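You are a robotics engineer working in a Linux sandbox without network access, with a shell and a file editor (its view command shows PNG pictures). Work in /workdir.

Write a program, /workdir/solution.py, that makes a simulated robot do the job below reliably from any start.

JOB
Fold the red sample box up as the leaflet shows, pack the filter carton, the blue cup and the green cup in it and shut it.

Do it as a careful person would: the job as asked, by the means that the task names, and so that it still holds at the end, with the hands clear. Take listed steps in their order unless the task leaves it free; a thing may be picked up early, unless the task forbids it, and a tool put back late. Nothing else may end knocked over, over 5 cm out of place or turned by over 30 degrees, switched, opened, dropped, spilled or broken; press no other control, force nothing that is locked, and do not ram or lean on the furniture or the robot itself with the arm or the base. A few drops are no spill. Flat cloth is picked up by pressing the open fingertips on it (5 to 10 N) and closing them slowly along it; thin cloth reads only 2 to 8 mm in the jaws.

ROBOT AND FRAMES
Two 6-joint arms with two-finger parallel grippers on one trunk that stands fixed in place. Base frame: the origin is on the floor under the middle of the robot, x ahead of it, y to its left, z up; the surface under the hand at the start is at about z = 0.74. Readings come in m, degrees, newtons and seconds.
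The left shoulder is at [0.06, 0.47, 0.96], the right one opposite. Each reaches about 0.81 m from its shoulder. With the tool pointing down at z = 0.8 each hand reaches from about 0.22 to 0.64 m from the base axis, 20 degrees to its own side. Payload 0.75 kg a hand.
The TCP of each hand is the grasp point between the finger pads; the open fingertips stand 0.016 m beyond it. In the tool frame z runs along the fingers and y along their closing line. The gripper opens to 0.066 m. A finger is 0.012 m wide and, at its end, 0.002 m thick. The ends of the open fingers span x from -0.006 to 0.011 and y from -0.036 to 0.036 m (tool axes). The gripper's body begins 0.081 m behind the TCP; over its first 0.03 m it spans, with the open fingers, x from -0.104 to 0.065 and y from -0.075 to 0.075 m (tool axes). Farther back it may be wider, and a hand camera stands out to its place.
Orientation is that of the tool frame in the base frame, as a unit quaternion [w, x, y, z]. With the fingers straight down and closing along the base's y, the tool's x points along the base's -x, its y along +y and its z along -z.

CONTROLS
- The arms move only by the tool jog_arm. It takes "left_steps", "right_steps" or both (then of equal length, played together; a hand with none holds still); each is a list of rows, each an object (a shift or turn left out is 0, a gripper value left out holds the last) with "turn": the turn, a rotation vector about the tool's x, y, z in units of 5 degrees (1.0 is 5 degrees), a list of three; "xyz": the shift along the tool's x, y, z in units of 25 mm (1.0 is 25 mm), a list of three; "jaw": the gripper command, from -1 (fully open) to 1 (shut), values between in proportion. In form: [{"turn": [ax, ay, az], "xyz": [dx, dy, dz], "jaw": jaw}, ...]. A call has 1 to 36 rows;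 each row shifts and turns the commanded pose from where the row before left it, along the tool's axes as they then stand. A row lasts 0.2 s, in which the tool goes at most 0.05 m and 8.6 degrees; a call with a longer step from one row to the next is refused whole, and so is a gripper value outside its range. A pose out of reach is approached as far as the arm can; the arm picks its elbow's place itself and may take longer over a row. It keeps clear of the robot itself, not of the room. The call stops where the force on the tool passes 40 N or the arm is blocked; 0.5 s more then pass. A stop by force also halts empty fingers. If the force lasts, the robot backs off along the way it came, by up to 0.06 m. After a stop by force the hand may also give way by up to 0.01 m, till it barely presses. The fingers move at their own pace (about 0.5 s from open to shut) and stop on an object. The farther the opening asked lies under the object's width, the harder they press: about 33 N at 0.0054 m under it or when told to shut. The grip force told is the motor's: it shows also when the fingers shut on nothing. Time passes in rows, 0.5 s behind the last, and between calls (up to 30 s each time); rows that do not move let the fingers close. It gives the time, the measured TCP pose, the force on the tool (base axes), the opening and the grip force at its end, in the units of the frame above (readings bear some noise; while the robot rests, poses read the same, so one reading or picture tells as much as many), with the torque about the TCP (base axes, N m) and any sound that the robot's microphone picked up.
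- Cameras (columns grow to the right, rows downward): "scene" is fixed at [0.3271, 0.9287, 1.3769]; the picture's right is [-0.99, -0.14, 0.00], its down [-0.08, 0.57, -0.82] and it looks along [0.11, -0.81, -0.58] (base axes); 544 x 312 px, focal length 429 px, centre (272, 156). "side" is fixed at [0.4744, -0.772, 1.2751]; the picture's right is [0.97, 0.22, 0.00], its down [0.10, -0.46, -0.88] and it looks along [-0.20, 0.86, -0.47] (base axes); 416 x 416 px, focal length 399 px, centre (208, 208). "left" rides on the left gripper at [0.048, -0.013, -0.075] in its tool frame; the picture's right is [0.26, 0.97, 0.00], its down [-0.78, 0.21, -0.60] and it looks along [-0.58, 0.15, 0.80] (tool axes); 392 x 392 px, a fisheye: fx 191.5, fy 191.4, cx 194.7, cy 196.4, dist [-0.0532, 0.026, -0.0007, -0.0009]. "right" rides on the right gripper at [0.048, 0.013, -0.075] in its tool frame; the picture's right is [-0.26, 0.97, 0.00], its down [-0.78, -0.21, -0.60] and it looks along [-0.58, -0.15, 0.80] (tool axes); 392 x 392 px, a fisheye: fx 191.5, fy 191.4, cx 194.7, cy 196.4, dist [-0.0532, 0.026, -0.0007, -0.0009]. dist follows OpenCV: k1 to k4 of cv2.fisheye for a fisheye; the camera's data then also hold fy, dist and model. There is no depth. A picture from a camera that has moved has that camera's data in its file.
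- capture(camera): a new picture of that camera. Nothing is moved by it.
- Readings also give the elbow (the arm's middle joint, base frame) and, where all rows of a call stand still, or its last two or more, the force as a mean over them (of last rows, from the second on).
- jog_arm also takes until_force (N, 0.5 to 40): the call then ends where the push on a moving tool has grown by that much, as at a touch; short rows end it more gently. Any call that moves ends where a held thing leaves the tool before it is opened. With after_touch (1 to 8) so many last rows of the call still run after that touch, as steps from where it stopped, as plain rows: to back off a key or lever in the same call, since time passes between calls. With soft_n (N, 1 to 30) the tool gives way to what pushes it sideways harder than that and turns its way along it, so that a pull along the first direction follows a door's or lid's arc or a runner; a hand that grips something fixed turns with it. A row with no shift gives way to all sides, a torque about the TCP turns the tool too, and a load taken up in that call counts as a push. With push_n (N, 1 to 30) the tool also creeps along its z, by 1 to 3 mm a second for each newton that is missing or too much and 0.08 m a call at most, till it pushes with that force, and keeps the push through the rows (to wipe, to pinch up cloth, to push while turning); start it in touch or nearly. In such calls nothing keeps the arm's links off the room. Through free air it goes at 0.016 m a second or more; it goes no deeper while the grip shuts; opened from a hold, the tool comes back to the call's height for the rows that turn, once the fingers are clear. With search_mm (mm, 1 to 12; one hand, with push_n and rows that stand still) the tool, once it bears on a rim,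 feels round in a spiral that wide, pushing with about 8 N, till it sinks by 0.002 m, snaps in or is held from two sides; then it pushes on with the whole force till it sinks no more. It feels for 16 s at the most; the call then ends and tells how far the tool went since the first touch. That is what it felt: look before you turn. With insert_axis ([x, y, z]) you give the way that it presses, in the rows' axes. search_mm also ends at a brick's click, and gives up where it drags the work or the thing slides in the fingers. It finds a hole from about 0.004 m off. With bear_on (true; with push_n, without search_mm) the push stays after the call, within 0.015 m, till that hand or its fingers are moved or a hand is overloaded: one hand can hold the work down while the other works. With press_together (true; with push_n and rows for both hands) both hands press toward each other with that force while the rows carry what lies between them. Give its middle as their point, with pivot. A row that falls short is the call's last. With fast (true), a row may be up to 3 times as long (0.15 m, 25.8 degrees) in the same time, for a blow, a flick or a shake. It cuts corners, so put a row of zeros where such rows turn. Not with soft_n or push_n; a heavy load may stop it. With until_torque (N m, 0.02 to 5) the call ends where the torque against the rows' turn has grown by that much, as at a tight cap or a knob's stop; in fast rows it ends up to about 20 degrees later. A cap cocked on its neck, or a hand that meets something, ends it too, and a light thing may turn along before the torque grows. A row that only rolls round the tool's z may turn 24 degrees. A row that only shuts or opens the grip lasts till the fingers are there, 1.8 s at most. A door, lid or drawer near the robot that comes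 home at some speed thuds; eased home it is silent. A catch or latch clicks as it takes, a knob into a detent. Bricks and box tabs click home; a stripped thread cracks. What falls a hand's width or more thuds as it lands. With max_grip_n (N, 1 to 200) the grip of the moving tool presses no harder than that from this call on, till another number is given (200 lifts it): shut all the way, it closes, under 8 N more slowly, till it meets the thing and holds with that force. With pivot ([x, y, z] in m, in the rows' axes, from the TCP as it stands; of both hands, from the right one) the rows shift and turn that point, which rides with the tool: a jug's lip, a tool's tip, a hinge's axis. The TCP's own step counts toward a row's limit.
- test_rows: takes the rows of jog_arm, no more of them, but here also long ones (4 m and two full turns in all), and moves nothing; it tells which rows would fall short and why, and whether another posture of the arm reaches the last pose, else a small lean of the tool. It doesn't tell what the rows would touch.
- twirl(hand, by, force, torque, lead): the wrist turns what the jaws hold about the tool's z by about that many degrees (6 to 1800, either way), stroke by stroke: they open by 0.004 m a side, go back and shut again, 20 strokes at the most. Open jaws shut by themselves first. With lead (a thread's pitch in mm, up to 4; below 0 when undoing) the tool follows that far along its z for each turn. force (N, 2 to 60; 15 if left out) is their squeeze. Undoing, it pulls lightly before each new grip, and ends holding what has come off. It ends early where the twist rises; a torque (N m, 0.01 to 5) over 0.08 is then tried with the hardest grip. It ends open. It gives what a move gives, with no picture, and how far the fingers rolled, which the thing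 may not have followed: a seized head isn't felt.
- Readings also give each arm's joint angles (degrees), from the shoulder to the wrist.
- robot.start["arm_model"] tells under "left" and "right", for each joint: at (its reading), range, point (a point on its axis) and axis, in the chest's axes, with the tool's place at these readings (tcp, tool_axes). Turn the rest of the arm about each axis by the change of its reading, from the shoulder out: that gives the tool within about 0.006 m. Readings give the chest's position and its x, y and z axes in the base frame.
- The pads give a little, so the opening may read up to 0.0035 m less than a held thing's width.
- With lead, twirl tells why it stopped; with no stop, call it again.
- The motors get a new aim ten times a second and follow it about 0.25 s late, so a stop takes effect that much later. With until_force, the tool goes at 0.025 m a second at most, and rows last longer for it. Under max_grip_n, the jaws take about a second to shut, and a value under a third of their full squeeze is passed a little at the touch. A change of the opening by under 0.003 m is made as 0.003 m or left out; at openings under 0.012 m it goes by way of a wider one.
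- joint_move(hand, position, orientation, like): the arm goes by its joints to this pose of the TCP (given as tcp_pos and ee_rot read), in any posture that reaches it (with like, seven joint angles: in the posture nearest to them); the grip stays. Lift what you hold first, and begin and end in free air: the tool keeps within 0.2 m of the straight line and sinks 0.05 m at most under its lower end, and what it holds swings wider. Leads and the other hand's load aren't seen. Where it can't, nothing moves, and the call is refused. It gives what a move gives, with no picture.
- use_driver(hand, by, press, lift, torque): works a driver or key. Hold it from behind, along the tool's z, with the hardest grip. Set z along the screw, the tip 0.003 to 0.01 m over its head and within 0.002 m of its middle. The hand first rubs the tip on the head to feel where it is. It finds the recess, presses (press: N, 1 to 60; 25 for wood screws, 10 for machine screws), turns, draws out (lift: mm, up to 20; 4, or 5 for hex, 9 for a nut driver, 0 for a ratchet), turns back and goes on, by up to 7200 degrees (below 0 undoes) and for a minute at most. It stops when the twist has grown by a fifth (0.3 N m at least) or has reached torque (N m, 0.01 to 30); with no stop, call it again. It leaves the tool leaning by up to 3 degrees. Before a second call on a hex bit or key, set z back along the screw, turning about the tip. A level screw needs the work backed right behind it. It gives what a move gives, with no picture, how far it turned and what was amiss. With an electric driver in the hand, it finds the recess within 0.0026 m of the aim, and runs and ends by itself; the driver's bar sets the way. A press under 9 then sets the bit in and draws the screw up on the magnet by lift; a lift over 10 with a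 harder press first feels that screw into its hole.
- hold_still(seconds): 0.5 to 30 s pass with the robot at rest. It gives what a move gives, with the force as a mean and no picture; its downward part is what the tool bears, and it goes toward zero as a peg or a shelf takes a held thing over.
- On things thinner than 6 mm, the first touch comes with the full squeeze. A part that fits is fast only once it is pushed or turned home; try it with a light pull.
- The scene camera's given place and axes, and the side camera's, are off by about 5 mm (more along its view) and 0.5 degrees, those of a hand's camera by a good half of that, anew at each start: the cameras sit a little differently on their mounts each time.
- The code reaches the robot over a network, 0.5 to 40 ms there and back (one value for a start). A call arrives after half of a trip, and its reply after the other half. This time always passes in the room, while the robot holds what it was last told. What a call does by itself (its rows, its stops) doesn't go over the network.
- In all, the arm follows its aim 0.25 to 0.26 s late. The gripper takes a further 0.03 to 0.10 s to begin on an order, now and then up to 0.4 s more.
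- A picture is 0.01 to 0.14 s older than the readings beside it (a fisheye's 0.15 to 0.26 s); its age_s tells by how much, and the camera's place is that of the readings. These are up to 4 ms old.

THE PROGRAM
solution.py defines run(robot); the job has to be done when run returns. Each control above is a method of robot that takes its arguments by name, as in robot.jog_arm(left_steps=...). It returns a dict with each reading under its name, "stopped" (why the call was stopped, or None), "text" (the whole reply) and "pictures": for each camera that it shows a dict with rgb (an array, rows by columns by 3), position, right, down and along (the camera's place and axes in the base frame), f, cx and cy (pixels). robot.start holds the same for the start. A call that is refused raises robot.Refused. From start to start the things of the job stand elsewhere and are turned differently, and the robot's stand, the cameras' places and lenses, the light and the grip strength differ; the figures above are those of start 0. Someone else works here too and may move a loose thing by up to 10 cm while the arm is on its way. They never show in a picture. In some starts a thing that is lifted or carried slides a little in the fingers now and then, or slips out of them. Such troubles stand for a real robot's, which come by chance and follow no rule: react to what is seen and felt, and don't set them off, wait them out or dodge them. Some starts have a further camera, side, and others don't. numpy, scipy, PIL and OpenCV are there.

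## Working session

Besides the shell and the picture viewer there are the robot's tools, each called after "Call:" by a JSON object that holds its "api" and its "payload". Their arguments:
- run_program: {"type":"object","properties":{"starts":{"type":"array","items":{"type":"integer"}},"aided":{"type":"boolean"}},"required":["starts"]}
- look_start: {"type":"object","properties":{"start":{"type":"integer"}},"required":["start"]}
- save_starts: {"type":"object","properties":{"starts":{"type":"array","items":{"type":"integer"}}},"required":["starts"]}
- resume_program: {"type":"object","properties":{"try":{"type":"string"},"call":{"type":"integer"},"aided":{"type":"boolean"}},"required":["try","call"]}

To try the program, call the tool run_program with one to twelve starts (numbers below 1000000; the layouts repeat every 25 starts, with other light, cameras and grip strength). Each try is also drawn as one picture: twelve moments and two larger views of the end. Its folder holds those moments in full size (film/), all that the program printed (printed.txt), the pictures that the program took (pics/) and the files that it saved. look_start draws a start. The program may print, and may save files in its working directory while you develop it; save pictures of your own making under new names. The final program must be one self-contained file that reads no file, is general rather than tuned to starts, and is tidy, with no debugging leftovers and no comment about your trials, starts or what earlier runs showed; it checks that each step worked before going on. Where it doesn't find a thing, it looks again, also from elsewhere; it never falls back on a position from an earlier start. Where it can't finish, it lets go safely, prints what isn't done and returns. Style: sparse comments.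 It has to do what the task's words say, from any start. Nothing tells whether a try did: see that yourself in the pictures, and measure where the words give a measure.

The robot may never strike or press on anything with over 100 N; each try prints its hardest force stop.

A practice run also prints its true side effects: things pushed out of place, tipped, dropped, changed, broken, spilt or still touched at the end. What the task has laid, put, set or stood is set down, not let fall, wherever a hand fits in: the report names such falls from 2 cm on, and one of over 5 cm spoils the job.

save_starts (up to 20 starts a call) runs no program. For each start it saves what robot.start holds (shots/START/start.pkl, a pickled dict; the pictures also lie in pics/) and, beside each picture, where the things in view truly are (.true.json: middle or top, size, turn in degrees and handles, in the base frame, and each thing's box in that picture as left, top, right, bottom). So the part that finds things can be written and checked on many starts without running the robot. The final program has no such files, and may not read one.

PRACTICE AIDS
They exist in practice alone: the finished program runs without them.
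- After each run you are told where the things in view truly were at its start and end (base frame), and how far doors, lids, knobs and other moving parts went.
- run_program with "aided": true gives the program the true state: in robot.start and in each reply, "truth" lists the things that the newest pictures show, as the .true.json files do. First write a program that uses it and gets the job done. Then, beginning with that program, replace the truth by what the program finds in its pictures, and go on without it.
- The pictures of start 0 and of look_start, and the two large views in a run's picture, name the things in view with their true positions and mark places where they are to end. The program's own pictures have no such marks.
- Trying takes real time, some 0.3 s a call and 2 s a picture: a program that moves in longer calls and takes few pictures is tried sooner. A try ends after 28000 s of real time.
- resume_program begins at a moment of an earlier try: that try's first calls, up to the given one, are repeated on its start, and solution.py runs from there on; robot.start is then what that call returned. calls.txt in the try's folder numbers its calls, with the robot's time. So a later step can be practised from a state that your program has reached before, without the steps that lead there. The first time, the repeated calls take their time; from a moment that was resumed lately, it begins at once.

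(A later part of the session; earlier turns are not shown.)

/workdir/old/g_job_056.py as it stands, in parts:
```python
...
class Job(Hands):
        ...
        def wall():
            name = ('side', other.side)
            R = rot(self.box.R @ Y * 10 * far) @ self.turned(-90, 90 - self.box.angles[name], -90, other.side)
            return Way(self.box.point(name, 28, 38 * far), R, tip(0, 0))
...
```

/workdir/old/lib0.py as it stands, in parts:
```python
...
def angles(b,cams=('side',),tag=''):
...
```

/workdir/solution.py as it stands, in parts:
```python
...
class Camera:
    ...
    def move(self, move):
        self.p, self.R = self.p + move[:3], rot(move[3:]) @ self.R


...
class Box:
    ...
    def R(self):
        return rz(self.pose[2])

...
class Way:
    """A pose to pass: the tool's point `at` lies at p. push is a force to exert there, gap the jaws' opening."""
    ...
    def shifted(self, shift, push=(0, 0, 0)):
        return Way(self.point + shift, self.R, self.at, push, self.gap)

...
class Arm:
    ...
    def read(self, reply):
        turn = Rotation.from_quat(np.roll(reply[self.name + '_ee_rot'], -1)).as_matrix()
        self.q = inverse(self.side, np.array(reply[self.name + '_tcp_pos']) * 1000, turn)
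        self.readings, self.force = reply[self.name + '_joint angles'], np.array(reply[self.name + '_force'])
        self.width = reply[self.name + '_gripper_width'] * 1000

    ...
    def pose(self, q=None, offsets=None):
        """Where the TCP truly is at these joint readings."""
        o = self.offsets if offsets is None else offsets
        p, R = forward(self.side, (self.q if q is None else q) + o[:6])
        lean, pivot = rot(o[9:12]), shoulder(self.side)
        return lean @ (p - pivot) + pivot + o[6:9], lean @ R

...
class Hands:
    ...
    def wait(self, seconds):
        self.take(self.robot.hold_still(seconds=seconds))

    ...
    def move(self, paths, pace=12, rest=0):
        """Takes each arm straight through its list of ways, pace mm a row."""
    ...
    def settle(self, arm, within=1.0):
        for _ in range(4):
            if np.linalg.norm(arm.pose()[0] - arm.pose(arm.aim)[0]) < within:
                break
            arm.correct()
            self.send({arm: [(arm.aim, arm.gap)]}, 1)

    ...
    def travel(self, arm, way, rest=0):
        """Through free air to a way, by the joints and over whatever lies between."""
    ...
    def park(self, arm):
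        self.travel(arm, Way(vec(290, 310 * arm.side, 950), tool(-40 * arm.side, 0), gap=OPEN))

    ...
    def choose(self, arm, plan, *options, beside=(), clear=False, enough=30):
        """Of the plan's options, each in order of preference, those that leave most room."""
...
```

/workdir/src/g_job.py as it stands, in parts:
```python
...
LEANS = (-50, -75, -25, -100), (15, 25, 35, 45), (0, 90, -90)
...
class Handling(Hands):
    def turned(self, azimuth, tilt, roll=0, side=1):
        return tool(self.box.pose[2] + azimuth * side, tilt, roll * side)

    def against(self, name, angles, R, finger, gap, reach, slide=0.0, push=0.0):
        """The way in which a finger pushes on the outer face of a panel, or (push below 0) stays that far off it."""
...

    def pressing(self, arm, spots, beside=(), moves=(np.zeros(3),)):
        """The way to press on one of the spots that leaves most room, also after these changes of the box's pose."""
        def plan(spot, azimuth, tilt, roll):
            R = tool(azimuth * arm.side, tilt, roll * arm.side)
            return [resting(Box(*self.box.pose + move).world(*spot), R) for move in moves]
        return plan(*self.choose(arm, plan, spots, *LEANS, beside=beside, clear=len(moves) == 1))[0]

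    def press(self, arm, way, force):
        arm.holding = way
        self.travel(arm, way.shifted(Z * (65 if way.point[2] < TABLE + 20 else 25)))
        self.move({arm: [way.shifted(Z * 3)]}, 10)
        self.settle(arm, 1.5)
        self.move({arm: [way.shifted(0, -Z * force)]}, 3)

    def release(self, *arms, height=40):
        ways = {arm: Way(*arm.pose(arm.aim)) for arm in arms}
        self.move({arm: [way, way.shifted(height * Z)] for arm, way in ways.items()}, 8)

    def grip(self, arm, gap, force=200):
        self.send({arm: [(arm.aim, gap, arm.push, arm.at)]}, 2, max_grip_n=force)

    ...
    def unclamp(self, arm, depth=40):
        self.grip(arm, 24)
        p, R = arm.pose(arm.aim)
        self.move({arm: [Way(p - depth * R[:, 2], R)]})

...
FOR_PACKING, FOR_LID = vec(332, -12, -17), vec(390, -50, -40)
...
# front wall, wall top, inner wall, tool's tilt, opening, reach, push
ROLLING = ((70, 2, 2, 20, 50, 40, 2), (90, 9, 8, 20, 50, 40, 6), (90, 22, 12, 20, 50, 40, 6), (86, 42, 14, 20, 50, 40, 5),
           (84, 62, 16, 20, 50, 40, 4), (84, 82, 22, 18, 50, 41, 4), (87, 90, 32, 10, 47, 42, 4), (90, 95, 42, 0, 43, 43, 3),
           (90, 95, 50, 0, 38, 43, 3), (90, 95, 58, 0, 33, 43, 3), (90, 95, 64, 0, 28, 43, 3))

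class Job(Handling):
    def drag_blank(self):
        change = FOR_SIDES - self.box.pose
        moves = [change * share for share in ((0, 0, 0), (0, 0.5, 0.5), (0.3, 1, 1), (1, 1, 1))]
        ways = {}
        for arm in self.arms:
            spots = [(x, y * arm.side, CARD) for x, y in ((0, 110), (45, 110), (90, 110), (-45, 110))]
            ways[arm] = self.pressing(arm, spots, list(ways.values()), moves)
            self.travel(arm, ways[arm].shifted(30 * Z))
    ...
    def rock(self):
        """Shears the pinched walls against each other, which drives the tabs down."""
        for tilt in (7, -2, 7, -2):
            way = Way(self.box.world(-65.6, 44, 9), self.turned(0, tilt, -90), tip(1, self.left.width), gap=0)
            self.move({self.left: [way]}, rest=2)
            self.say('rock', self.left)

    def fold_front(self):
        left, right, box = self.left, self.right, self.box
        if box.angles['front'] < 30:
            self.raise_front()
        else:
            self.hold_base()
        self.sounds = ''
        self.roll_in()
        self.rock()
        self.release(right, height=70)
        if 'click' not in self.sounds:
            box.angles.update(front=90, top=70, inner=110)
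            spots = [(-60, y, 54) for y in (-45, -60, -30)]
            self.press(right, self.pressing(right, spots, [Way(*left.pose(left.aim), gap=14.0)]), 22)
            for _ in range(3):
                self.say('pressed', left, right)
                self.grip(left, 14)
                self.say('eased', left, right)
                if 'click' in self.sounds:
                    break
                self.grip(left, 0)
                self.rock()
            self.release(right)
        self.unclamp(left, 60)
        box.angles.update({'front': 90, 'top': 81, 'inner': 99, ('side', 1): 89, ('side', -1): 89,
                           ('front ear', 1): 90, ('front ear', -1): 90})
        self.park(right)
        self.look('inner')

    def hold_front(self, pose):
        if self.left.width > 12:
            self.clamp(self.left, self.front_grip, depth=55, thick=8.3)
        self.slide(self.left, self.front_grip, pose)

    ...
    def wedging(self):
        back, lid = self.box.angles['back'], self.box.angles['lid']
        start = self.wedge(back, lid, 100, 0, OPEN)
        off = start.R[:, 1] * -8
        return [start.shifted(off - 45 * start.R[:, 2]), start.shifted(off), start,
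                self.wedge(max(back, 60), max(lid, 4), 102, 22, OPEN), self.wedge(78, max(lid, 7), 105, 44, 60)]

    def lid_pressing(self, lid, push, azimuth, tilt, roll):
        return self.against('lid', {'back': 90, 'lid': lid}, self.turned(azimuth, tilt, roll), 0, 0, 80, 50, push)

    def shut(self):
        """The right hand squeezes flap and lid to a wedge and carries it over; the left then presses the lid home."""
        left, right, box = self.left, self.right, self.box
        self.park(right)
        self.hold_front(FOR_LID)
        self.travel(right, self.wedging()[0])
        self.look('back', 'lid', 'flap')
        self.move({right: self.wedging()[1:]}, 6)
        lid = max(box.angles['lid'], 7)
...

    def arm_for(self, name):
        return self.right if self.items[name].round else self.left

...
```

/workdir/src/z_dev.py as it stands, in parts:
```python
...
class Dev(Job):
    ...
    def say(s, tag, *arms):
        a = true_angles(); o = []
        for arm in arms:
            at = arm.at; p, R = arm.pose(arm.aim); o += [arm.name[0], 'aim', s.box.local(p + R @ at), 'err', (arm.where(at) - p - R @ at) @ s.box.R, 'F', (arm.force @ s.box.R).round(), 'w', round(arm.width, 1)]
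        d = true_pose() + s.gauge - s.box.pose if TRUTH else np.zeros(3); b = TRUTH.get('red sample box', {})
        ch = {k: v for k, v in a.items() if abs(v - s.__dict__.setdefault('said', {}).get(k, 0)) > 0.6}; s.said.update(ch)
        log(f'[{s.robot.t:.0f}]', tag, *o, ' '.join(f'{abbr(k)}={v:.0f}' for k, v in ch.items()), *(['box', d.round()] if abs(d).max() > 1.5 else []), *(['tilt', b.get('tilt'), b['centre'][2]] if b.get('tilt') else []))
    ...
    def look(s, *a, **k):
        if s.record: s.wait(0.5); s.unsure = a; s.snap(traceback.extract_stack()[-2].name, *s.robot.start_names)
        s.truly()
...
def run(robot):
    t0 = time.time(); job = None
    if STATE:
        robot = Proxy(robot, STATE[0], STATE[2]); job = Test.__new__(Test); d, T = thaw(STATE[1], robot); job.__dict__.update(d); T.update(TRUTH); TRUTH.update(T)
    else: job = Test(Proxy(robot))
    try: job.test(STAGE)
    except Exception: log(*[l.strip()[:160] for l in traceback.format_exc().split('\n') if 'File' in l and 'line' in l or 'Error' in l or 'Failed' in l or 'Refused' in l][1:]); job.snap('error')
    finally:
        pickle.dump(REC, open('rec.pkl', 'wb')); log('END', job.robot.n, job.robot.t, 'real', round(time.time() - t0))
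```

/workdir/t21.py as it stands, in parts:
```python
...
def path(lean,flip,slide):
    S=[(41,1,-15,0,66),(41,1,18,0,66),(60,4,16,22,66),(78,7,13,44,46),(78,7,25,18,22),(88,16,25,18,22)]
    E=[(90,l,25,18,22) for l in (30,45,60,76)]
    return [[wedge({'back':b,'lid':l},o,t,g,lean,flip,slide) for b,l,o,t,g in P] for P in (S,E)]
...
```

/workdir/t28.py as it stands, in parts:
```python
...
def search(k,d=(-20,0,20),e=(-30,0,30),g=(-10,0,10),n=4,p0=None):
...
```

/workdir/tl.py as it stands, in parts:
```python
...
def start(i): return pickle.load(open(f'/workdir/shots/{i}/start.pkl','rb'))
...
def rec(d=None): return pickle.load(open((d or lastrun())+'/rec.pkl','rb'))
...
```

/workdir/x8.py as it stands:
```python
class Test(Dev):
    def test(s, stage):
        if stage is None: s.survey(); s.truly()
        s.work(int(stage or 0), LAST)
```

```bash
cd /workdir; for d in 067_start7 067_start10 067_start15 069_start1 069_start3 069_start5 069_start18 069_start0 069_start4; do echo $d $(grep -E "^gauge" runs/$d/log.txt | cut -c1-24) $(grep -E " done.*(s[LR])=" runs/$d/log.txt | head -8 | grep -oE "s[LR]=[0-9]+" | tr '\n' ' '); grep -E "roll l" runs/$d/log.txt | sed -n 4,7p | sed -E 's/aim \[[^]]*\] //g; s/ (be)[LR]=-?[0-9]+//g; s/^\[[0-9]*\] roll l//; s/\.0//g' | cut -c1-140; done
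```

```text
067_start7 gauge [-1.7, 3.2, -0.1] sL=84 sR=84 sL=84 sL=84
 err [1.5, 3.5, 0.8] F [-11, 7, 6] w 50 feL=101 top=34 feR=102
 err [2.6, 3.4, 0.4] F [-10, 7, 6] w 50 feL=97 top=56 feR=97
 err [0.3, 3.6, -0.6] F [-11, 9, 6] w 50 sL=89 feL=94 front=89 top=88 sR=89 feR=94
 err [-0.1, 1.5, -0.6] F [-13, 9, 7] w 47.2 sL=90 feL=92 front=90 top=98 inner=23 sR=90 feR=92
067_start10 gauge [0.6, 3.4, 0.1] [[ sL=82 sR=84 sL=83 sL=89 sR=89
 err [1.7, 3, 2.6] F [-11, 6, 6] w 50.1 top=32
 err [2.2, 2.7, 3.5] F [-9, 7, 7] w 50.4 feL=98 top=52 feR=98
 err [0.1, 3.1, 0.6] F [-11, 9, 5] w 50.3 feL=93 front=87 sL=89 top=86 feR=93 sR=89
 err [-1.1, 1.7, 1.3] F [-13, 9, 6] w 47.5 feL=90 sL=90 top=98 inner=23 feR=90 sR=90
067_start15 gauge [-4.6, 1.9, 0.2] [ sL=84 sR=84 sL=83 sL=85 sR=84
 err [2, 3.1, 4.1] F [-9, 6, 6] w 49.7 sL=84 top=33 sR=84
 err [2.4, 2.8, 4.3] F [-8, 6, 7] w 50 feL=97 top=52 feR=96
 err [0.4, 2.8, 2.1] F [-10, 8, 6] w 50 sL=88 feL=94 front=88 top=84 sR=88 feR=94
 err [-0.2, 1, 2.7] F [-13, 9, 7] w 47.3 sL=90 feL=90 front=88 top=98 inner=20 sR=90 feR=90
069_start1 gauge [0.6, -1.0, -0.4] sL=82 sR=84 sL=82
 err [0.8, 2, -0.7] F [-13, 7, 5] w 50 feR=105 top=36
 err [1.1, 1.7, 1.3] F [-9, 7, 7] w 50.3 sL=82 feR=97 top=55
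 err [-1.7, 2.1, -3.6] F [-12, 8, 5] w 50.2 sL=90 feL=92 feR=92 sR=89 front=89 top=93
 err [-2.9, 0.5, -1.7] F [-12, 8, 7] w 47.5 sL=90 feL=90 feR=90 sR=90 front=88 top=98 inner=28
069_start3 gauge [-2.4, 0.8, 0.3] [ sL=86 sR=83 sL=85 sR=83 sL=89
 err [1.5, 2.7, -1] F [-12, 7, 7] w 50.2 top=34
 err [1.5, 2.5, -0] F [-10, 6, 7] w 50.2 feL=100 top=54 feR=98
 err [-1, 2.4, -4.3] F [-12, 8, 5] w 50.2 sL=90 feL=92 front=89 top=92 inner=12 sR=90 feR=92
 err [0, 0.8, -2.3] F [-13, 9, 6] w 47.5 sL=91 front=91 top=98 inner=24 sR=91
069_start5 gauge [1.7, 3.3, 0.0] [[ sL=86 sR=84 sL=85 sL=86 sR=89
 err [0.8, 4.6, -3.9] F [-16, 8, 5] w 49.9 sL=85 top=40
 err [1.6, 4.8, -3.3] F [-11, 6, 6] w 49.9 feL=99 top=61
 err [0.5, 3.7, -1.7] F [-14, 9, 8] w 50 sL=86 feL=97 sR=86 inner=42
 err [-2.4, 1.9, -5.4] F [-15, 10, 6] w 47.2 sL=89 feL=93 sR=89 top=86 inner=43 feR=93
069_start18 gauge [-1.6, -2.4, -0.1] sL=84 sR=83 sL=83 sL=83
 err [3.1, 4.1, 5.4] F [-12, 7, 5] w 50.1 feL=100 top=30 feR=102
 err [2.8, 3.3, 6.5] F [-9, 6, 6] w 50.1 top=48 feR=101
 err [1, 3.2, 4.8] F [-10, 9, 6] w 50.4 feL=94 sL=87 front=88 top=81 feR=94 sR=87
 err [0.1, 2, 5.3] F [-14, 10, 6] w 47.4 feL=90 sL=90 top=98 inner=18 feR=90 sR=90
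069_start0 gauge [2.6, -0.9, -0.6] sL=84 sR=83 sR=83 sR=89
 err [0.2, 3.1, -2.5] F [-12, 6, 6] w 49.5 top=36
 err [0.6, 3.2, -1.1] F [-10, 6, 7] w 49.5 feL=101 feR=100 top=56 inner=14
 err [0, 1.9, 1.1] F [-12, 9, 10] w 49.5 feL=98 feR=97 front=91 top=44 inner=58
 err [-3.1, 0.3, -2.9] F [-12, 7, 6] w 46.9 sL=85 feL=94 sR=85 feR=94 top=53 inner=76
069_start4 gauge [0.9, 0.6, 0.1] [[ sL=83 sR=84 sL=82 sR=89
 err [2.2, 2, 0.7] F [-12, 8, 5] w 50 top=33
 err [1.8, 1.9, 1.2] F [-8, 6, 8] w 50.2 feL=99 feR=101 top=54
 err [0.7, 1, 0.6] F [-12, 8, 9] w 50 sL=84 feL=96 sR=84 front=91 feR=96 inner=48
 err [-1.5, -0.4, -1.8] F [-12, 8, 5] w 47.4 sL=86 feL=94 sR=86 feR=94 top=63 inner=66
```

```bash
cd /workdir; python3 - <<'E'
s=open('/workdir/src/g_job.py').read()
a=s.index("ROLLING = ("); b=s.index("class Job(")
s=s[:a]+'''ROLLING = ((70, 2, 2, 20, 50, 40, 2), (90, 9, 8, 20, 50, 40, 6), (90, 22, 12, 20, 50, 40, 6), (84, 42, 14, 20, 50, 40, 5),
           (77, 62, 14, 20, 50, 40, 4), (75, 76, 14, 20, 50, 40, 4), (80, 88, 20, 18, 50, 41, 4), (87, 90, 32, 10, 47, 42, 4),
           (90, 95, 42, 0, 43, 43, 3), (90, 95, 50, 0, 38, 43, 3), (90, 95, 58, 0, 33, 43, 3), (90, 95, 64, 0, 28, 43, 3))


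'''+s[b:]
s=s.replace("def pressing(self, arm, spots, beside=(), moves=(np.zeros(3),)):","def pressing(self, arm, spots, beside=(), moves=(np.zeros(3),), leans=LEANS):")
s=s.replace("spots, *LEANS, beside=beside","spots, *leans, beside=beside")
a=s.index("        if 'click' not in self.sounds:"); b=s.index("        self.unclamp(left, 60)")
s=s[:a]+'''        if 'click' not in self.sounds:
            self.press_in()
'''+s[b:]
s=s.replace('''    def fold_front(self):
''','''    def press_in(self):
        """Presses on the wall top, the fingertips' broad side across it, while the pinch is eased and rocked."""
        left, right, box = self.left, self.right, self.box
        box.angles.update(front=90, top=70, inner=110)
        spots, across = [(-59.5, y, 54) for y in (-45, -60, -30)], ((-90 - box.pose[2],), (25, 35, 45), (90, -90))
        self.press(right, self.pressing(right, spots, [Way(*left.pose(left.aim), gap=14.0)], leans=across), 22)
        for _ in range(4):
            self.say('pressed', left, right)
            self.grip(left, 14)
            self.say('eased', left, right)
            if 'click' in self.sounds:
                self.wait(8)
                break
            self.grip(left, 0)
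            self.rock()
        self.release(right)

    def fold_front(self):
''')
a=s.index("    def shut(self):"); b=s.index("    def arm_for(")
s=s[:a]+'''    def carry_lid(self):
        """The right hand squeezes flap and lid to a wedge and carries it over, till the flap is behind the front wall."""
        left, right, box = self.left, self.right, self.box
        self.park(right)
        self.hold_front(FOR_LID)
        self.travel(right, self.wedging()[0])
        self.look('back', 'lid', 'flap')
        self.move({right: self.wedging()[1:]}, 6)
        lid = max(box.angles['lid'], 7)
        self.move({right: [self.wedge(78, lid, *stop) for stop in
                           ((105, 44, 44), (102, 38, 39), (99, 31, 34), (96, 24, 28), (93, 18, 22))]}, 1.5, 2)
        self.say('wedged', right)
        self.move({right: [self.wedge(88, max(lid, 16), 93, 18, 22)]}, 6)
        self.unclamp(left, 55)
        box.angles.update(back=88, lid=max(lid, 16), flap=130)
        self.park(left)
        self.say('alone', right)
        self.move({right: [self.wedge(90, lid, 93, 18, 22) for lid in (30, 45, 60, 76)]}, 6)
        self.settle(right)
        self.say('down', right)
        box.angles.update(back=90, lid=76)

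    def shut(self):
        """The left hand takes the lid over from the right and presses it home till its crease has settled."""
        left, right, box = self.left, self.right, self.box
        wedge = []
        if box.angles['back'] + box.angles['lid'] < 160:
            self.carry_lid()
            wedge = [Way(*right.pose(right.aim), gap=28.0)]
            wedge.append(wedge[0].shifted(-45 * wedge[0].R[:, 2]))
        option = self.choose(left, lambda *o: [self.lid_pressing(a, 0, *o) for a in (72, 90)],
                             (-70, -90, -110), (40, 30), (0, 90, -90), (50, 62), beside=wedge)
        self.travel(left, self.lid_pressing(box.angles['lid'], -30, *option))
        self.look('lid')
        self.move({left: [self.lid_pressing(box.angles['lid'], push, *option) for push in (0, 3)]}, 5)
        if wedge:
            self.grip(right, 28)
            self.move({right: wedge[1:]}, 5)
        self.say('let go', left)
        self.move({left: [self.lid_pressing(a, 2, *option) for a in (86, 91)]}, 3)
        self.settle(left)
        box.angles.update(lid=90, flap=90)
        self.park(right)
        self.wait(12)
        self.say('home', left)
        self.release(left)
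        self.park(left)
        self.look('back', 'lid')

'''+s[b:]
s=s.replace("""    def lid_pressing(self, lid, push, azimuth, tilt, roll):
        return self.against('lid', {'back': 90, 'lid': lid}, self.turned(azimuth, tilt, roll), 0, 0, 80, 50, push)""",
"""    def lid_pressing(self, lid, push, azimuth, tilt, roll, slide):
        return self.against('lid', {'back': 90, 'lid': lid}, self.turned(azimuth, tilt, roll), 0, 0, 80, slide, push)""")
open('/workdir/src/g_job.py','w').write(s)
s=open('/workdir/src/z_dev.py').read()
s=s.replace("""    if STATE:
""","""    global STATE, STAGE
    if STATE:
        STATE, STAGE = STATE[min(STATE, key=lambda t: abs(t - robot.start['time_s']))]
""")
open('/workdir/src/z_dev.py','w').write(s)
E
cat > mk.py <<'E'
"""mk.py test.py [run:mark ...]"""
import sys,glob,re,py_compile
src=''.join(open(f).read() for f in sorted(glob.glob('/workdir/src/[a-z]_*.py'))); S={}
for a in sys.argv[2:]:
    run,mark=a.split(':'); d=sorted(glob.glob(f'/workdir/runs/{run}')+glob.glob(f'/workdir/runs/{run}_*'))[0]; st=eval(open(f'{d}/state_{mark}.txt').read())
    t=[l for l in open(d+'/calls.txt') if re.match(rf'\s*{st[0]}\b',l)]; print(d.split('/')[-1],st[0],t[0][:60].strip() if t else None)
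    S[float(re.search(r'(\d+\.\d+) ?s',t[0])[1])]=(st,mark)
open('/workdir/solution.py','w').write(src+f'STATE={S or None!r}; STAGE=None\n'+open(sys.argv[1]).read()); py_compile.compile('/workdir/solution.py',doraise=True)
E
cat > go <<'E'
#!/bin/bash
# ./go last [run:mark ...]
cd /workdir; l=$1; shift; python3 mk.py x8.py "$@"; echo "LAST=$l" >> solution.py
E
sed -n 1,3p runs/069_start0/calls.txt | cut -c1-150; sed -n 400p runs/069_start0/calls.txt | cut -c1-150
```

```text
1 1.0 s joint_move
2 3.0 s jog_arm
3 3.7 s joint_move
400 651.4 s jog_arm
```

```bash
cd /workdir; ./go 10 069_start0:10 069_start4:10 069_start5:10
```

```text
069_start0 333 333 556.5 s capture
069_start4 376 376 603.1 s capture
069_start5 349 349 581.7 s capture
```

Call:
{"api": "resume_program", "payload": {"try": "069_start0", "call": 333, "aided": true}}

```text
start 0: the program ran to its end; ended at 694 s after 90 calls; force stops 0; side effects: none; picture: runs/070_start0/film.png
truly, at the start (base frame, m): red sample box middle [0.307, 0.032, 0.741], turned -91.0 degrees; filter carton middle [0.534, 0.264, 0.755], turned 71.0 degrees; red sample box inside top [0.309, 0.032, 0.743], turned -91.0 degrees; blue cup middle [0.424, -0.156, 0.756], turned 70.0 degrees; green cup middle [0.298, -0.23, 0.754], turned -121.0 degrees; red sample box left back ear middle [0.398, 0.146, 0.741], turned to 0.0 degrees (shut 90.0, open 0.0); red sample box left lid wing middle [0.485, 0.133, 0.741], turned to 0.0 degrees (shut 90.0, open 0.0); red sample box left side middle [0.31, 0.148, 0.741], turned to 0.0 degrees (shut 90.0, open 0.0); red sample box back wall middle [0.396, 0.03, 0.741], turned to -0.0 degrees (shut 90.0, open 0.0); red sample box lid middle [0.48, 0.028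, 0.741], turned to -0.0 degrees (shut 90.0, open 0.0); red sample box left front ear middle [0.22, 0.15, 0.741], turned to -0.0 degrees (shut 90.0, open 0.0); red sample box right side middle [0.305, -0.084, 0.741], turned to 0.0 degrees (shut 90.0, open 0.0); red sample box right front ear middle [0.215, -0.082, 0.741], turned to -0.0 degrees (shut 90.0, open 0.0); red sample box lid flap middle [0.559, 0.027, 0.741], turned to 0.0 degrees (shut 90.0, open 0.0); red sample box right back ear middle [0.393, -0.086, 0.741], turned to 0.0 degrees (shut 90.0, open 0.0); red sample box front wall middle [0.219, 0.034, 0.741], turned to -0.0 degrees (shut 90.0, open 0.0)
truly, at the end (base frame, m): red sample box middle [0.369, -0.091, 0.741], turned -119.0 degrees; filter carton middle [0.334, 0.301, 0.755], turned 0.0 degrees; red sample box inside top [0.371, -0.092, 0.743], turned -119.0 degrees; blue cup middle [0.409, -0.507, 0.756], turned 32.0 degrees; green cup middle [0.318, -0.489, 0.754], turned -168.0 degrees; red sample box wall top middle [0.316, -0.062, 0.791], turned to 89.4 degrees (shut 90.0, open 0.0); red sample box inner wall middle [0.319, -0.064, 0.766], turned to 89.8 degrees (shut 90.0, open 0.0); red sample box front wall middle [0.313, -0.06, 0.766], turned to 89.4 degrees (shut 90.0, open 0.0); red sample box left side middle [0.413, -0.011, 0.766], turned to 89.2 degrees (shut 90.0, open 0.0); red sample box left back ear middle [0.455, -0.065, 0.766], turned to 86.2 degrees (shut 90.0, open 0.0); red sample box right side middle [0.325, -0.172, 0.766], turned to 89.2 degrees (shut 90.0, open 0.0); red sample box back wall middle [0.447, -0.134, 0.742], turned to 0.0 degrees (shut 90.0, open 0.0); red sample box right back ear middle [0.393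, -0.178, 0.766], turned to 86.1 degrees (shut 90.0, open 0.0); red sample box lid middle [0.52, -0.174, 0.742], turned to -0.0 degrees (shut 90.0, open 0.0); red sample box left lid wing middle [0.573, -0.083, 0.742], turned to 0.4 degrees (shut 90.0, open 0.0); red sample box right lid wing middle [0.472, -0.268, 0.742], turned to 0.3 degrees (shut 90.0, open 0.0)
truly, parts that move: red sample box left back ear turns from 90 (shut) to 0 (open) degrees: 0 at the start, -14.4 to 145.4 on the way, 86.2 at the end; red sample box left lid wing turns from 90 (shut) to 0 (open) degrees: 0 at the start, 0 to 0.4 on the way, 0.4 at the end; red sample box left side turns from 90 (shut) to 0 (open) degrees: 0 at the start, 0 to 141.5 on the way, 89.2 at the end; red sample box back wall turns from 90 (shut) to 0 (open) degrees: -0 at the start, -0.4 to 1.1 on the way, 0 at the end; red sample box lid turns from 90 (shut) to 0 (open) degrees: -0 at the start, -0.1 to 1 on the way, -0 at the end; red sample box left front ear turns from 90 (shut) to 0 (open) degrees: -0 at the start, -14.4 to 145.1 on the way, 89.6 at the end; red sample box right side turns from 90 (shut) to 0 (open) degrees: 0 at the start, -0.1 to 139.6 on the way, 89.2 at the end; red sample box right front ear turns from 90 (shut) to 0 (open) degrees: -0 at the start, -10.5 to 146 on the way, 89.6 at the end
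```

Call:
{"api": "resume_program", "payload": {"try": "069_start4", "call": 376, "aided": true}}

```text
start 4: the program ran to its end; ended at 730 s after 80 calls; force stops 0; side effects: none; picture: runs/071_start4/film.png
truly, at the start (base frame, m): red sample box middle [0.345, -0.085, 0.741], turned -77.0 degrees; filter carton middle [0.541, 0.202, 0.755], turned -64.0 degrees; red sample box inside top [0.347, -0.084, 0.743], turned -77.0 degrees; blue cup middle [0.375, -0.293, 0.756], turned 169.0 degrees; green cup middle [0.551, -0.228, 0.754], turned 117.0 degrees; red sample box left side middle [0.318, 0.029, 0.741], turned to 0.0 degrees (shut 90.0, open 0.0); red sample box left front ear middle [0.231, 0.008, 0.741], turned to -0.0 degrees (shut 90.0, open 0.0); red sample box left back ear middle [0.404, 0.049, 0.741], turned to 0.0 degrees (shut 90.0, open 0.0); red sample box right side middle [0.372, -0.198, 0.741], turned to 0.0 degrees (shut 90.0, open 0.0); red sample box front wall middle [0.259, -0.105, 0.741], turned to -0.0 degrees (shut 90.0, open 0.0); red sample box right front ear middle [0.284, -0.218, 0.741], turned to -0.0 degrees (shut 90.0, open 0.0); red sample box right back ear middle [0.457, -0.177, 0.741], turned to 0.0 degrees (shut 90.0, open 0.0); red sample box wall top middle [0.231, -0.111, 0.741], turned to -0.0 degrees (shut 90.0, open 0.0); red sample box back wall middle [0.431, -0.064, 0.741], turned to -0.0 degrees (shut 90.0, open 0.0); red sample box inner wall middle [0.205, -0.118, 0.741], turned to -0.0 degrees (shut 90.0, open 0.0); red sample box left lid wing middle [0.491, 0.058, 0.741], turned to 0.0 degrees (shut 90.0, open 0.0)
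truly, at the end (base frame, m): red sample box middle [0.368, -0.092, 0.742], turned -119.0 degrees; filter carton middle [0.342, 0.301, 0.755], turned 0.0 degrees; red sample box inside top [0.37, -0.093, 0.743], turned -119.0 degrees; blue cup middle [0.318, -0.491, 0.756], turned 139.0 degrees; green cup middle [0.407, -0.509, 0.754], turned 89.0 degrees; red sample box wall top middle [0.315, -0.062, 0.791], turned to 88.1 degrees (shut 90.0, open 0.0); red sample box inner wall middle [0.318, -0.064, 0.767], turned to 91.1 degrees (shut 90.0, open 0.0); red sample box front wall middle [0.312, -0.061, 0.766], turned to 89.4 degrees (shut 90.0, open 0.0); red sample box left side middle [0.413, -0.011, 0.766], turned to 89.2 degrees (shut 90.0, open 0.0); red sample box left back ear middle [0.454, -0.066, 0.766], turned to 86.2 degrees (shut 90.0, open 0.0); red sample box right side middle [0.324, -0.172, 0.766], turned to 89.2 degrees (shut 90.0, open 0.0); red sample box back wall middle [0.446, -0.135, 0.742], turned to 0.0 degrees (shut 90.0, open 0.0); red sample box right back ear middle [0.391, -0.178, 0.766], turned to 86.8 degrees (shut 90.0, open 0.0); red sample box lid middle [0.519, -0.175, 0.742], turned to -0.1 degrees (shut 90.0, open 0.0); red sample box left lid wing middle [0.572, -0.085, 0.742], turned to 0.4 degrees (shut 90.0, open 0.0); red sample box right lid wing middle [0.47, -0.269, 0.742], turned to 0.6 degrees (shut 90.0, open 0.0)
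truly, parts that move: red sample box left side turns from 90 (shut) to 0 (open) degrees: 0 at the start, 0 to 140.7 on the way, 89.2 at the end; red sample box left front ear turns from 90 (shut) to 0 (open) degrees: -0 at the start, -12.7 to 147.2 on the way, 89.6 at the end; red sample box left back ear turns from 90 (shut) to 0 (open) degrees: 0 at the start, -12.7 to 145.5 on the way, 86.2 at the end; red sample box right side turns from 90 (shut) to 0 (open) degrees: 0 at the start, -0.1 to 141 on the way, 89.2 at the end; red sample box front wall turns from 90 (shut) to 0 (open) degrees: -0 at the start, -0 to 91.9 on the way, 89.4 at the end; red sample box right front ear turns from 90 (shut) to 0 (open) degrees: -0 at the start, -13.5 to 145.4 on the way, 89.6 at the end; red sample box right back ear turns from 90 (shut) to 0 (open) degrees: 0 at the start, -13.5 to 146.2 on the way, 86.8 at the end; red sample box wall top turns from 90 (shut) to 0 (open) degrees: -0 at the start, -0.1 to 90.7 on the way, 88.1 at the end
```

```bash
cd /workdir; for r in 070 071; do W=200 ./L "roll|pinched|rock|HEARD|STOP|TROUBLE|File|eased|done" $r | sed -E 's/aim \[[^]]*\] //g; s/ (be)[LR]=-?[0-9]+//g; s/\.0//g' | cut -c1-140; done
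```

```text
== 070_start0
[630] roll l err [-1.8, 1.4, -1.9] F [-10, 8, 1] w 49.5 feR=87 feL=86 front=69 top=2 inner=2
[633] roll l err [-2.3, 2.9, -3.9] F [-14, 7, 0] w 49.2 feR=91 feL=91 front=91 top=8 inner=6
[634] roll l err [-3.5, 2.9, -2.4] F [-19, 9, 7] w 48.8 feR=104 feL=105 sR=83 front=92 top=15 inner=12
[635] roll l err [-2.3, 2.9, 2.3] F [-20, 10, 15] w 48.5 feR=93 feL=93 front=91 top=26
[636] roll l err [1.2, 3.5, -0.4] F [2, -3, 9] w 49.8 feR=95 feL=95 top=44
[638] roll l err [3, 3.5, 0.2] F [-9, 5, 7] w 49.8 feR=98 feL=98 sR=83 top=59
[639] roll l err [0.7, 1, -0.2] F [-11, 8, 8] w 49.8 feR=96 feL=96 top=49 inner=58
[640] roll l err [-3, -0.6, -4.6] F [-13, 8, 6] w 46.9 feR=93 sL=87 feL=93 sR=87 top=66 inner=67
[642] roll l err [-2.9, -1.3, -3.4] F [-15, 9, 6] w 44.2 feR=90 sL=88 feL=90 sR=88 front=88 top=78 inner=68
[642] roll l err [-2, -0.7, -3.7] F [19, -10, -0] w 38.3 top=81 inner=72
[643] roll l err [-1.2, -0.4, -2.8] F [23, -11, -3] w 33.7 top=83 inner=76
[645] roll l err [-0.1, -0.4, -1.5] F [22, -10, -2] w 28.1 sL=89 sR=89 top=84 inner=79
[646] pinched l err [-3.9, -0.5, -2] F [14, -6, -1] w 8.3 front=90 top=69 inner=111
[647] rock l err [1.6, -0.2, -0.7] F [24, -14, -0] w 9.2 top=68 inner=112
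[648] rock l err [-0.7, -0.8, -0.1] F [-18, 10, 4] w 8.3 top=74 inner=106
[650] rock l err [0.2, -0.5, -1.3] F [22, -13, -0] w 9.2 top=73 inner=108
[651] rock l err [-2.2, -0.9, -0.6] F [-19, 11, 4] w 8.3 top=75 inner=106
HEARD click, click
[673] eased l err [-0.6, -0.1, -1.7] F [12, -7, -2] w 14.2 r err [1.5, -0.6, -2.1] F [1, -3, 29] w 0 top=87 inner=92
[694] done front=89 top=89 inner=90
== 071_start4
[672] roll l err [-0.3, -0.5, -1.4] F [-10, 6, 1] w 49.8 feR=86 front=70 top=2 inner=2 feL=88
[675] roll l err [-0.5, 1.8, -3.7] F [-14, 6, 1] w 49.6 feR=91 front=91 top=9 inner=7 feL=91
[676] roll l err [-2.3, 1.7, -2.2] F [-21, 9, 8] w 49 feR=106 front=92 top=16 inner=12 feL=104
[677] roll l err [-1, 1.8, 2] F [-18, 10, 15] w 48.8 feR=92 front=91 top=28 feL=93
[678] roll l err [2.2, 2, -0.3] F [1, -2, 9] w 50.2 feR=96 top=44 feL=96
[680] roll l err [3.7, 1.9, -0] F [-8, 4, 9] w 50.2 feR=99 top=60 sL=83 feL=99
[681] roll l err [1.4, -0.2, 1] F [-7, 3, 11] w 50.2 feR=96 top=50 sL=84 inner=55 feL=96
[682] roll l err [-2.1, -1.4, -4.1] F [-11, 7, 6] w 47.4 feR=94 sR=87 top=68 sL=87 inner=64 feL=94
[683] roll l err [-2.4, -1.7, -3.8] F [-13, 7, 5] w 44.8 feR=89 sR=88 front=88 top=82 sL=88 feL=89
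[684] roll l err [-1.4, -1, -3.2] F [-2, 4, 2] w 38.4 top=85 inner=67
[685] roll l err [-1.6, -0.6, -4.7] F [21, -10, -4] w 32.8 sR=89 front=89 top=91 sL=89 inner=70
[686] roll l err [0.5, -0.4, -2.6] F [20, -10, -3] w 28.4 top=90 inner=72
[688] pinched l err [-3.7, -0.6, -2.7] F [12, -4, -0] w 8 sR=88 front=90 top=69 sL=88 inner=111
[689] rock l err [1, -0.4, -1.5] F [17, -10, -7] w 9.2 
[690] rock l err [-1.3, -0.5, -1.1] F [-20, 10, 6] w 8.4 top=74 inner=106
[692] rock l err [-0.1, -0.5, -2.4] F [18, -10, -3] w 9 top=73 inner=107
[693] rock l err [-1, -0.4, -1.6] F [-11, 4, 3] w 8.4 top=75 inner=105
HEARD click, click
[710] eased l err [-0.8, -0.4, -1.8] F [-2, 2, 3] w 14.4 r err [0.6, -0.4, -2.1] F [1, 0, 25] w 0 sR=89 top=85 sL=89 inner=94
[730] done top=88 inner=91
```

```bash
cd /workdir; python3 - <<'E'
s=open('/workdir/src/g_job.py').read()
s=s.replace("(90, 22, 12, 20, 50, 40, 6), (84, 42, 14, 20, 50, 40, 5),\n           (77, 62, 14, 20, 50, 40, 4), (75, 76, 14, 20, 50, 40, 4),","(90, 22, 12, 20, 50, 40, 6), (86, 42, 14, 20, 50, 40, 5),\n           (84, 62, 16, 20, 50, 41, 4), (80, 80, 18, 20, 50, 41, 4),")
s=s.replace("""        if 'click' not in self.sounds:
            self.press_in()
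""","""        self.press_in()
""")
open('/workdir/src/g_job.py','w').write(s)
E
python3 - <<'E'
import sys; sys.path.insert(0,'/workdir')
from tl import *
for d in sorted(glob.glob('/workdir/runs/06[79]*')):
    R=rec(d); print(d[-12:],len(R),sorted({r['cam'] for r in R}))
R=rec('/workdir/runs/069_start3'); t=None
for i,r in enumerate(R):
    if r['time']-(t or -9)>3: print(i,r['tag'],r['unsure'],end=' | ')
    t=r['time']
E
python3 show.py scene,side,left,right -r 069_start3 -t prise,fold_ear,raise_front,fold_front,fold_wing -c 4 -s 380 -k 0,1,2,3,24,25,26,27,44,45,46,47,52,53,54,55 -p 30 0 40 210
```

```text
/067_start10 214 ['left', 'right', 'scene', 'side']
/067_start15 202 ['left', 'right', 'scene', 'side']
s/067_start7 196 ['left', 'right', 'scene', 'side']
s/069_start0 198 ['left', 'right', 'scene', 'side']
s/069_start1 216 ['left', 'right', 'scene', 'side']
/069_start18 198 ['left', 'right', 'scene', 'side']
s/069_start3 200 ['left', 'right', 'scene', 'side']
s/069_start4 216 ['left', 'right', 'scene', 'side']
s/069_start5 198 ['left', 'right', 'scene', 'side']
0 clear None | 2 clear None | 3 clear None | 5 clear None | 6 clear None | 7 clear None | 8 clear None | 9 clear None | 11 clear None | 12 clear None | 13 clear None | 14 item green cup | 16 item green cup | 18 item blue cup | 20 item blue cup | 22 item filter carton | 24 item filter carton | 26 drag_blank () | 30 prise () | 34 prise (('side', 1),) | 38 prise () | 42 prise (('side', 1),) | 46 fold_side (('side', 1),) | 50 fold_side (('side', 1),) | 54 prise () | 58 prise (('side', -1),) | 62 fold_side (('side', -1),) | 66 fold_side (('side', -1),) | 70 clamp (('side', 1), ('front ear', 1)) | 74 fold_ear (('front ear', 1),) | 78 clamp (('side', 1), ('back ear', 1)) | 82 fold_ear (('back ear', 1),) | 86 clamp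 (('side', -1), ('back ear', -1)) | 90 fold_ear (('back ear', -1),) | 94 clamp (('side', -1), ('front ear', -1)) | 98 fold_ear (('front ear', -1),) | 102 clamp (('side', -1),) | 106 raise_front () | 110 raise_front () | 114 raise_front ('front',) | 118 fold_front ('inner',) | 122 clamp () | 126 raise_back ('back',) | 130 raise_back ('back',) | 134 clamp ('back', ('wing', -1)) | 138 fold_wing ('back', ('wing', -1)) | 142 clamp ('back', ('wing', 1)) | 146 fold_wing ('back', ('wing', 1)) | 150 clamp ('back', 'flap') | 154 fold_flap ('back', 'flap') | 158 pack () | 162 item filter carton | 166 item filter carton | 168 pack () | 172 item blue cup | 174 item blue cup | 180 item green cup | 182 item green cup | 184 clamp () | 188 shut ('back', 'lid', 'flap') | 192 shut ('lid',) | 196 shut ('lid',) | 
```

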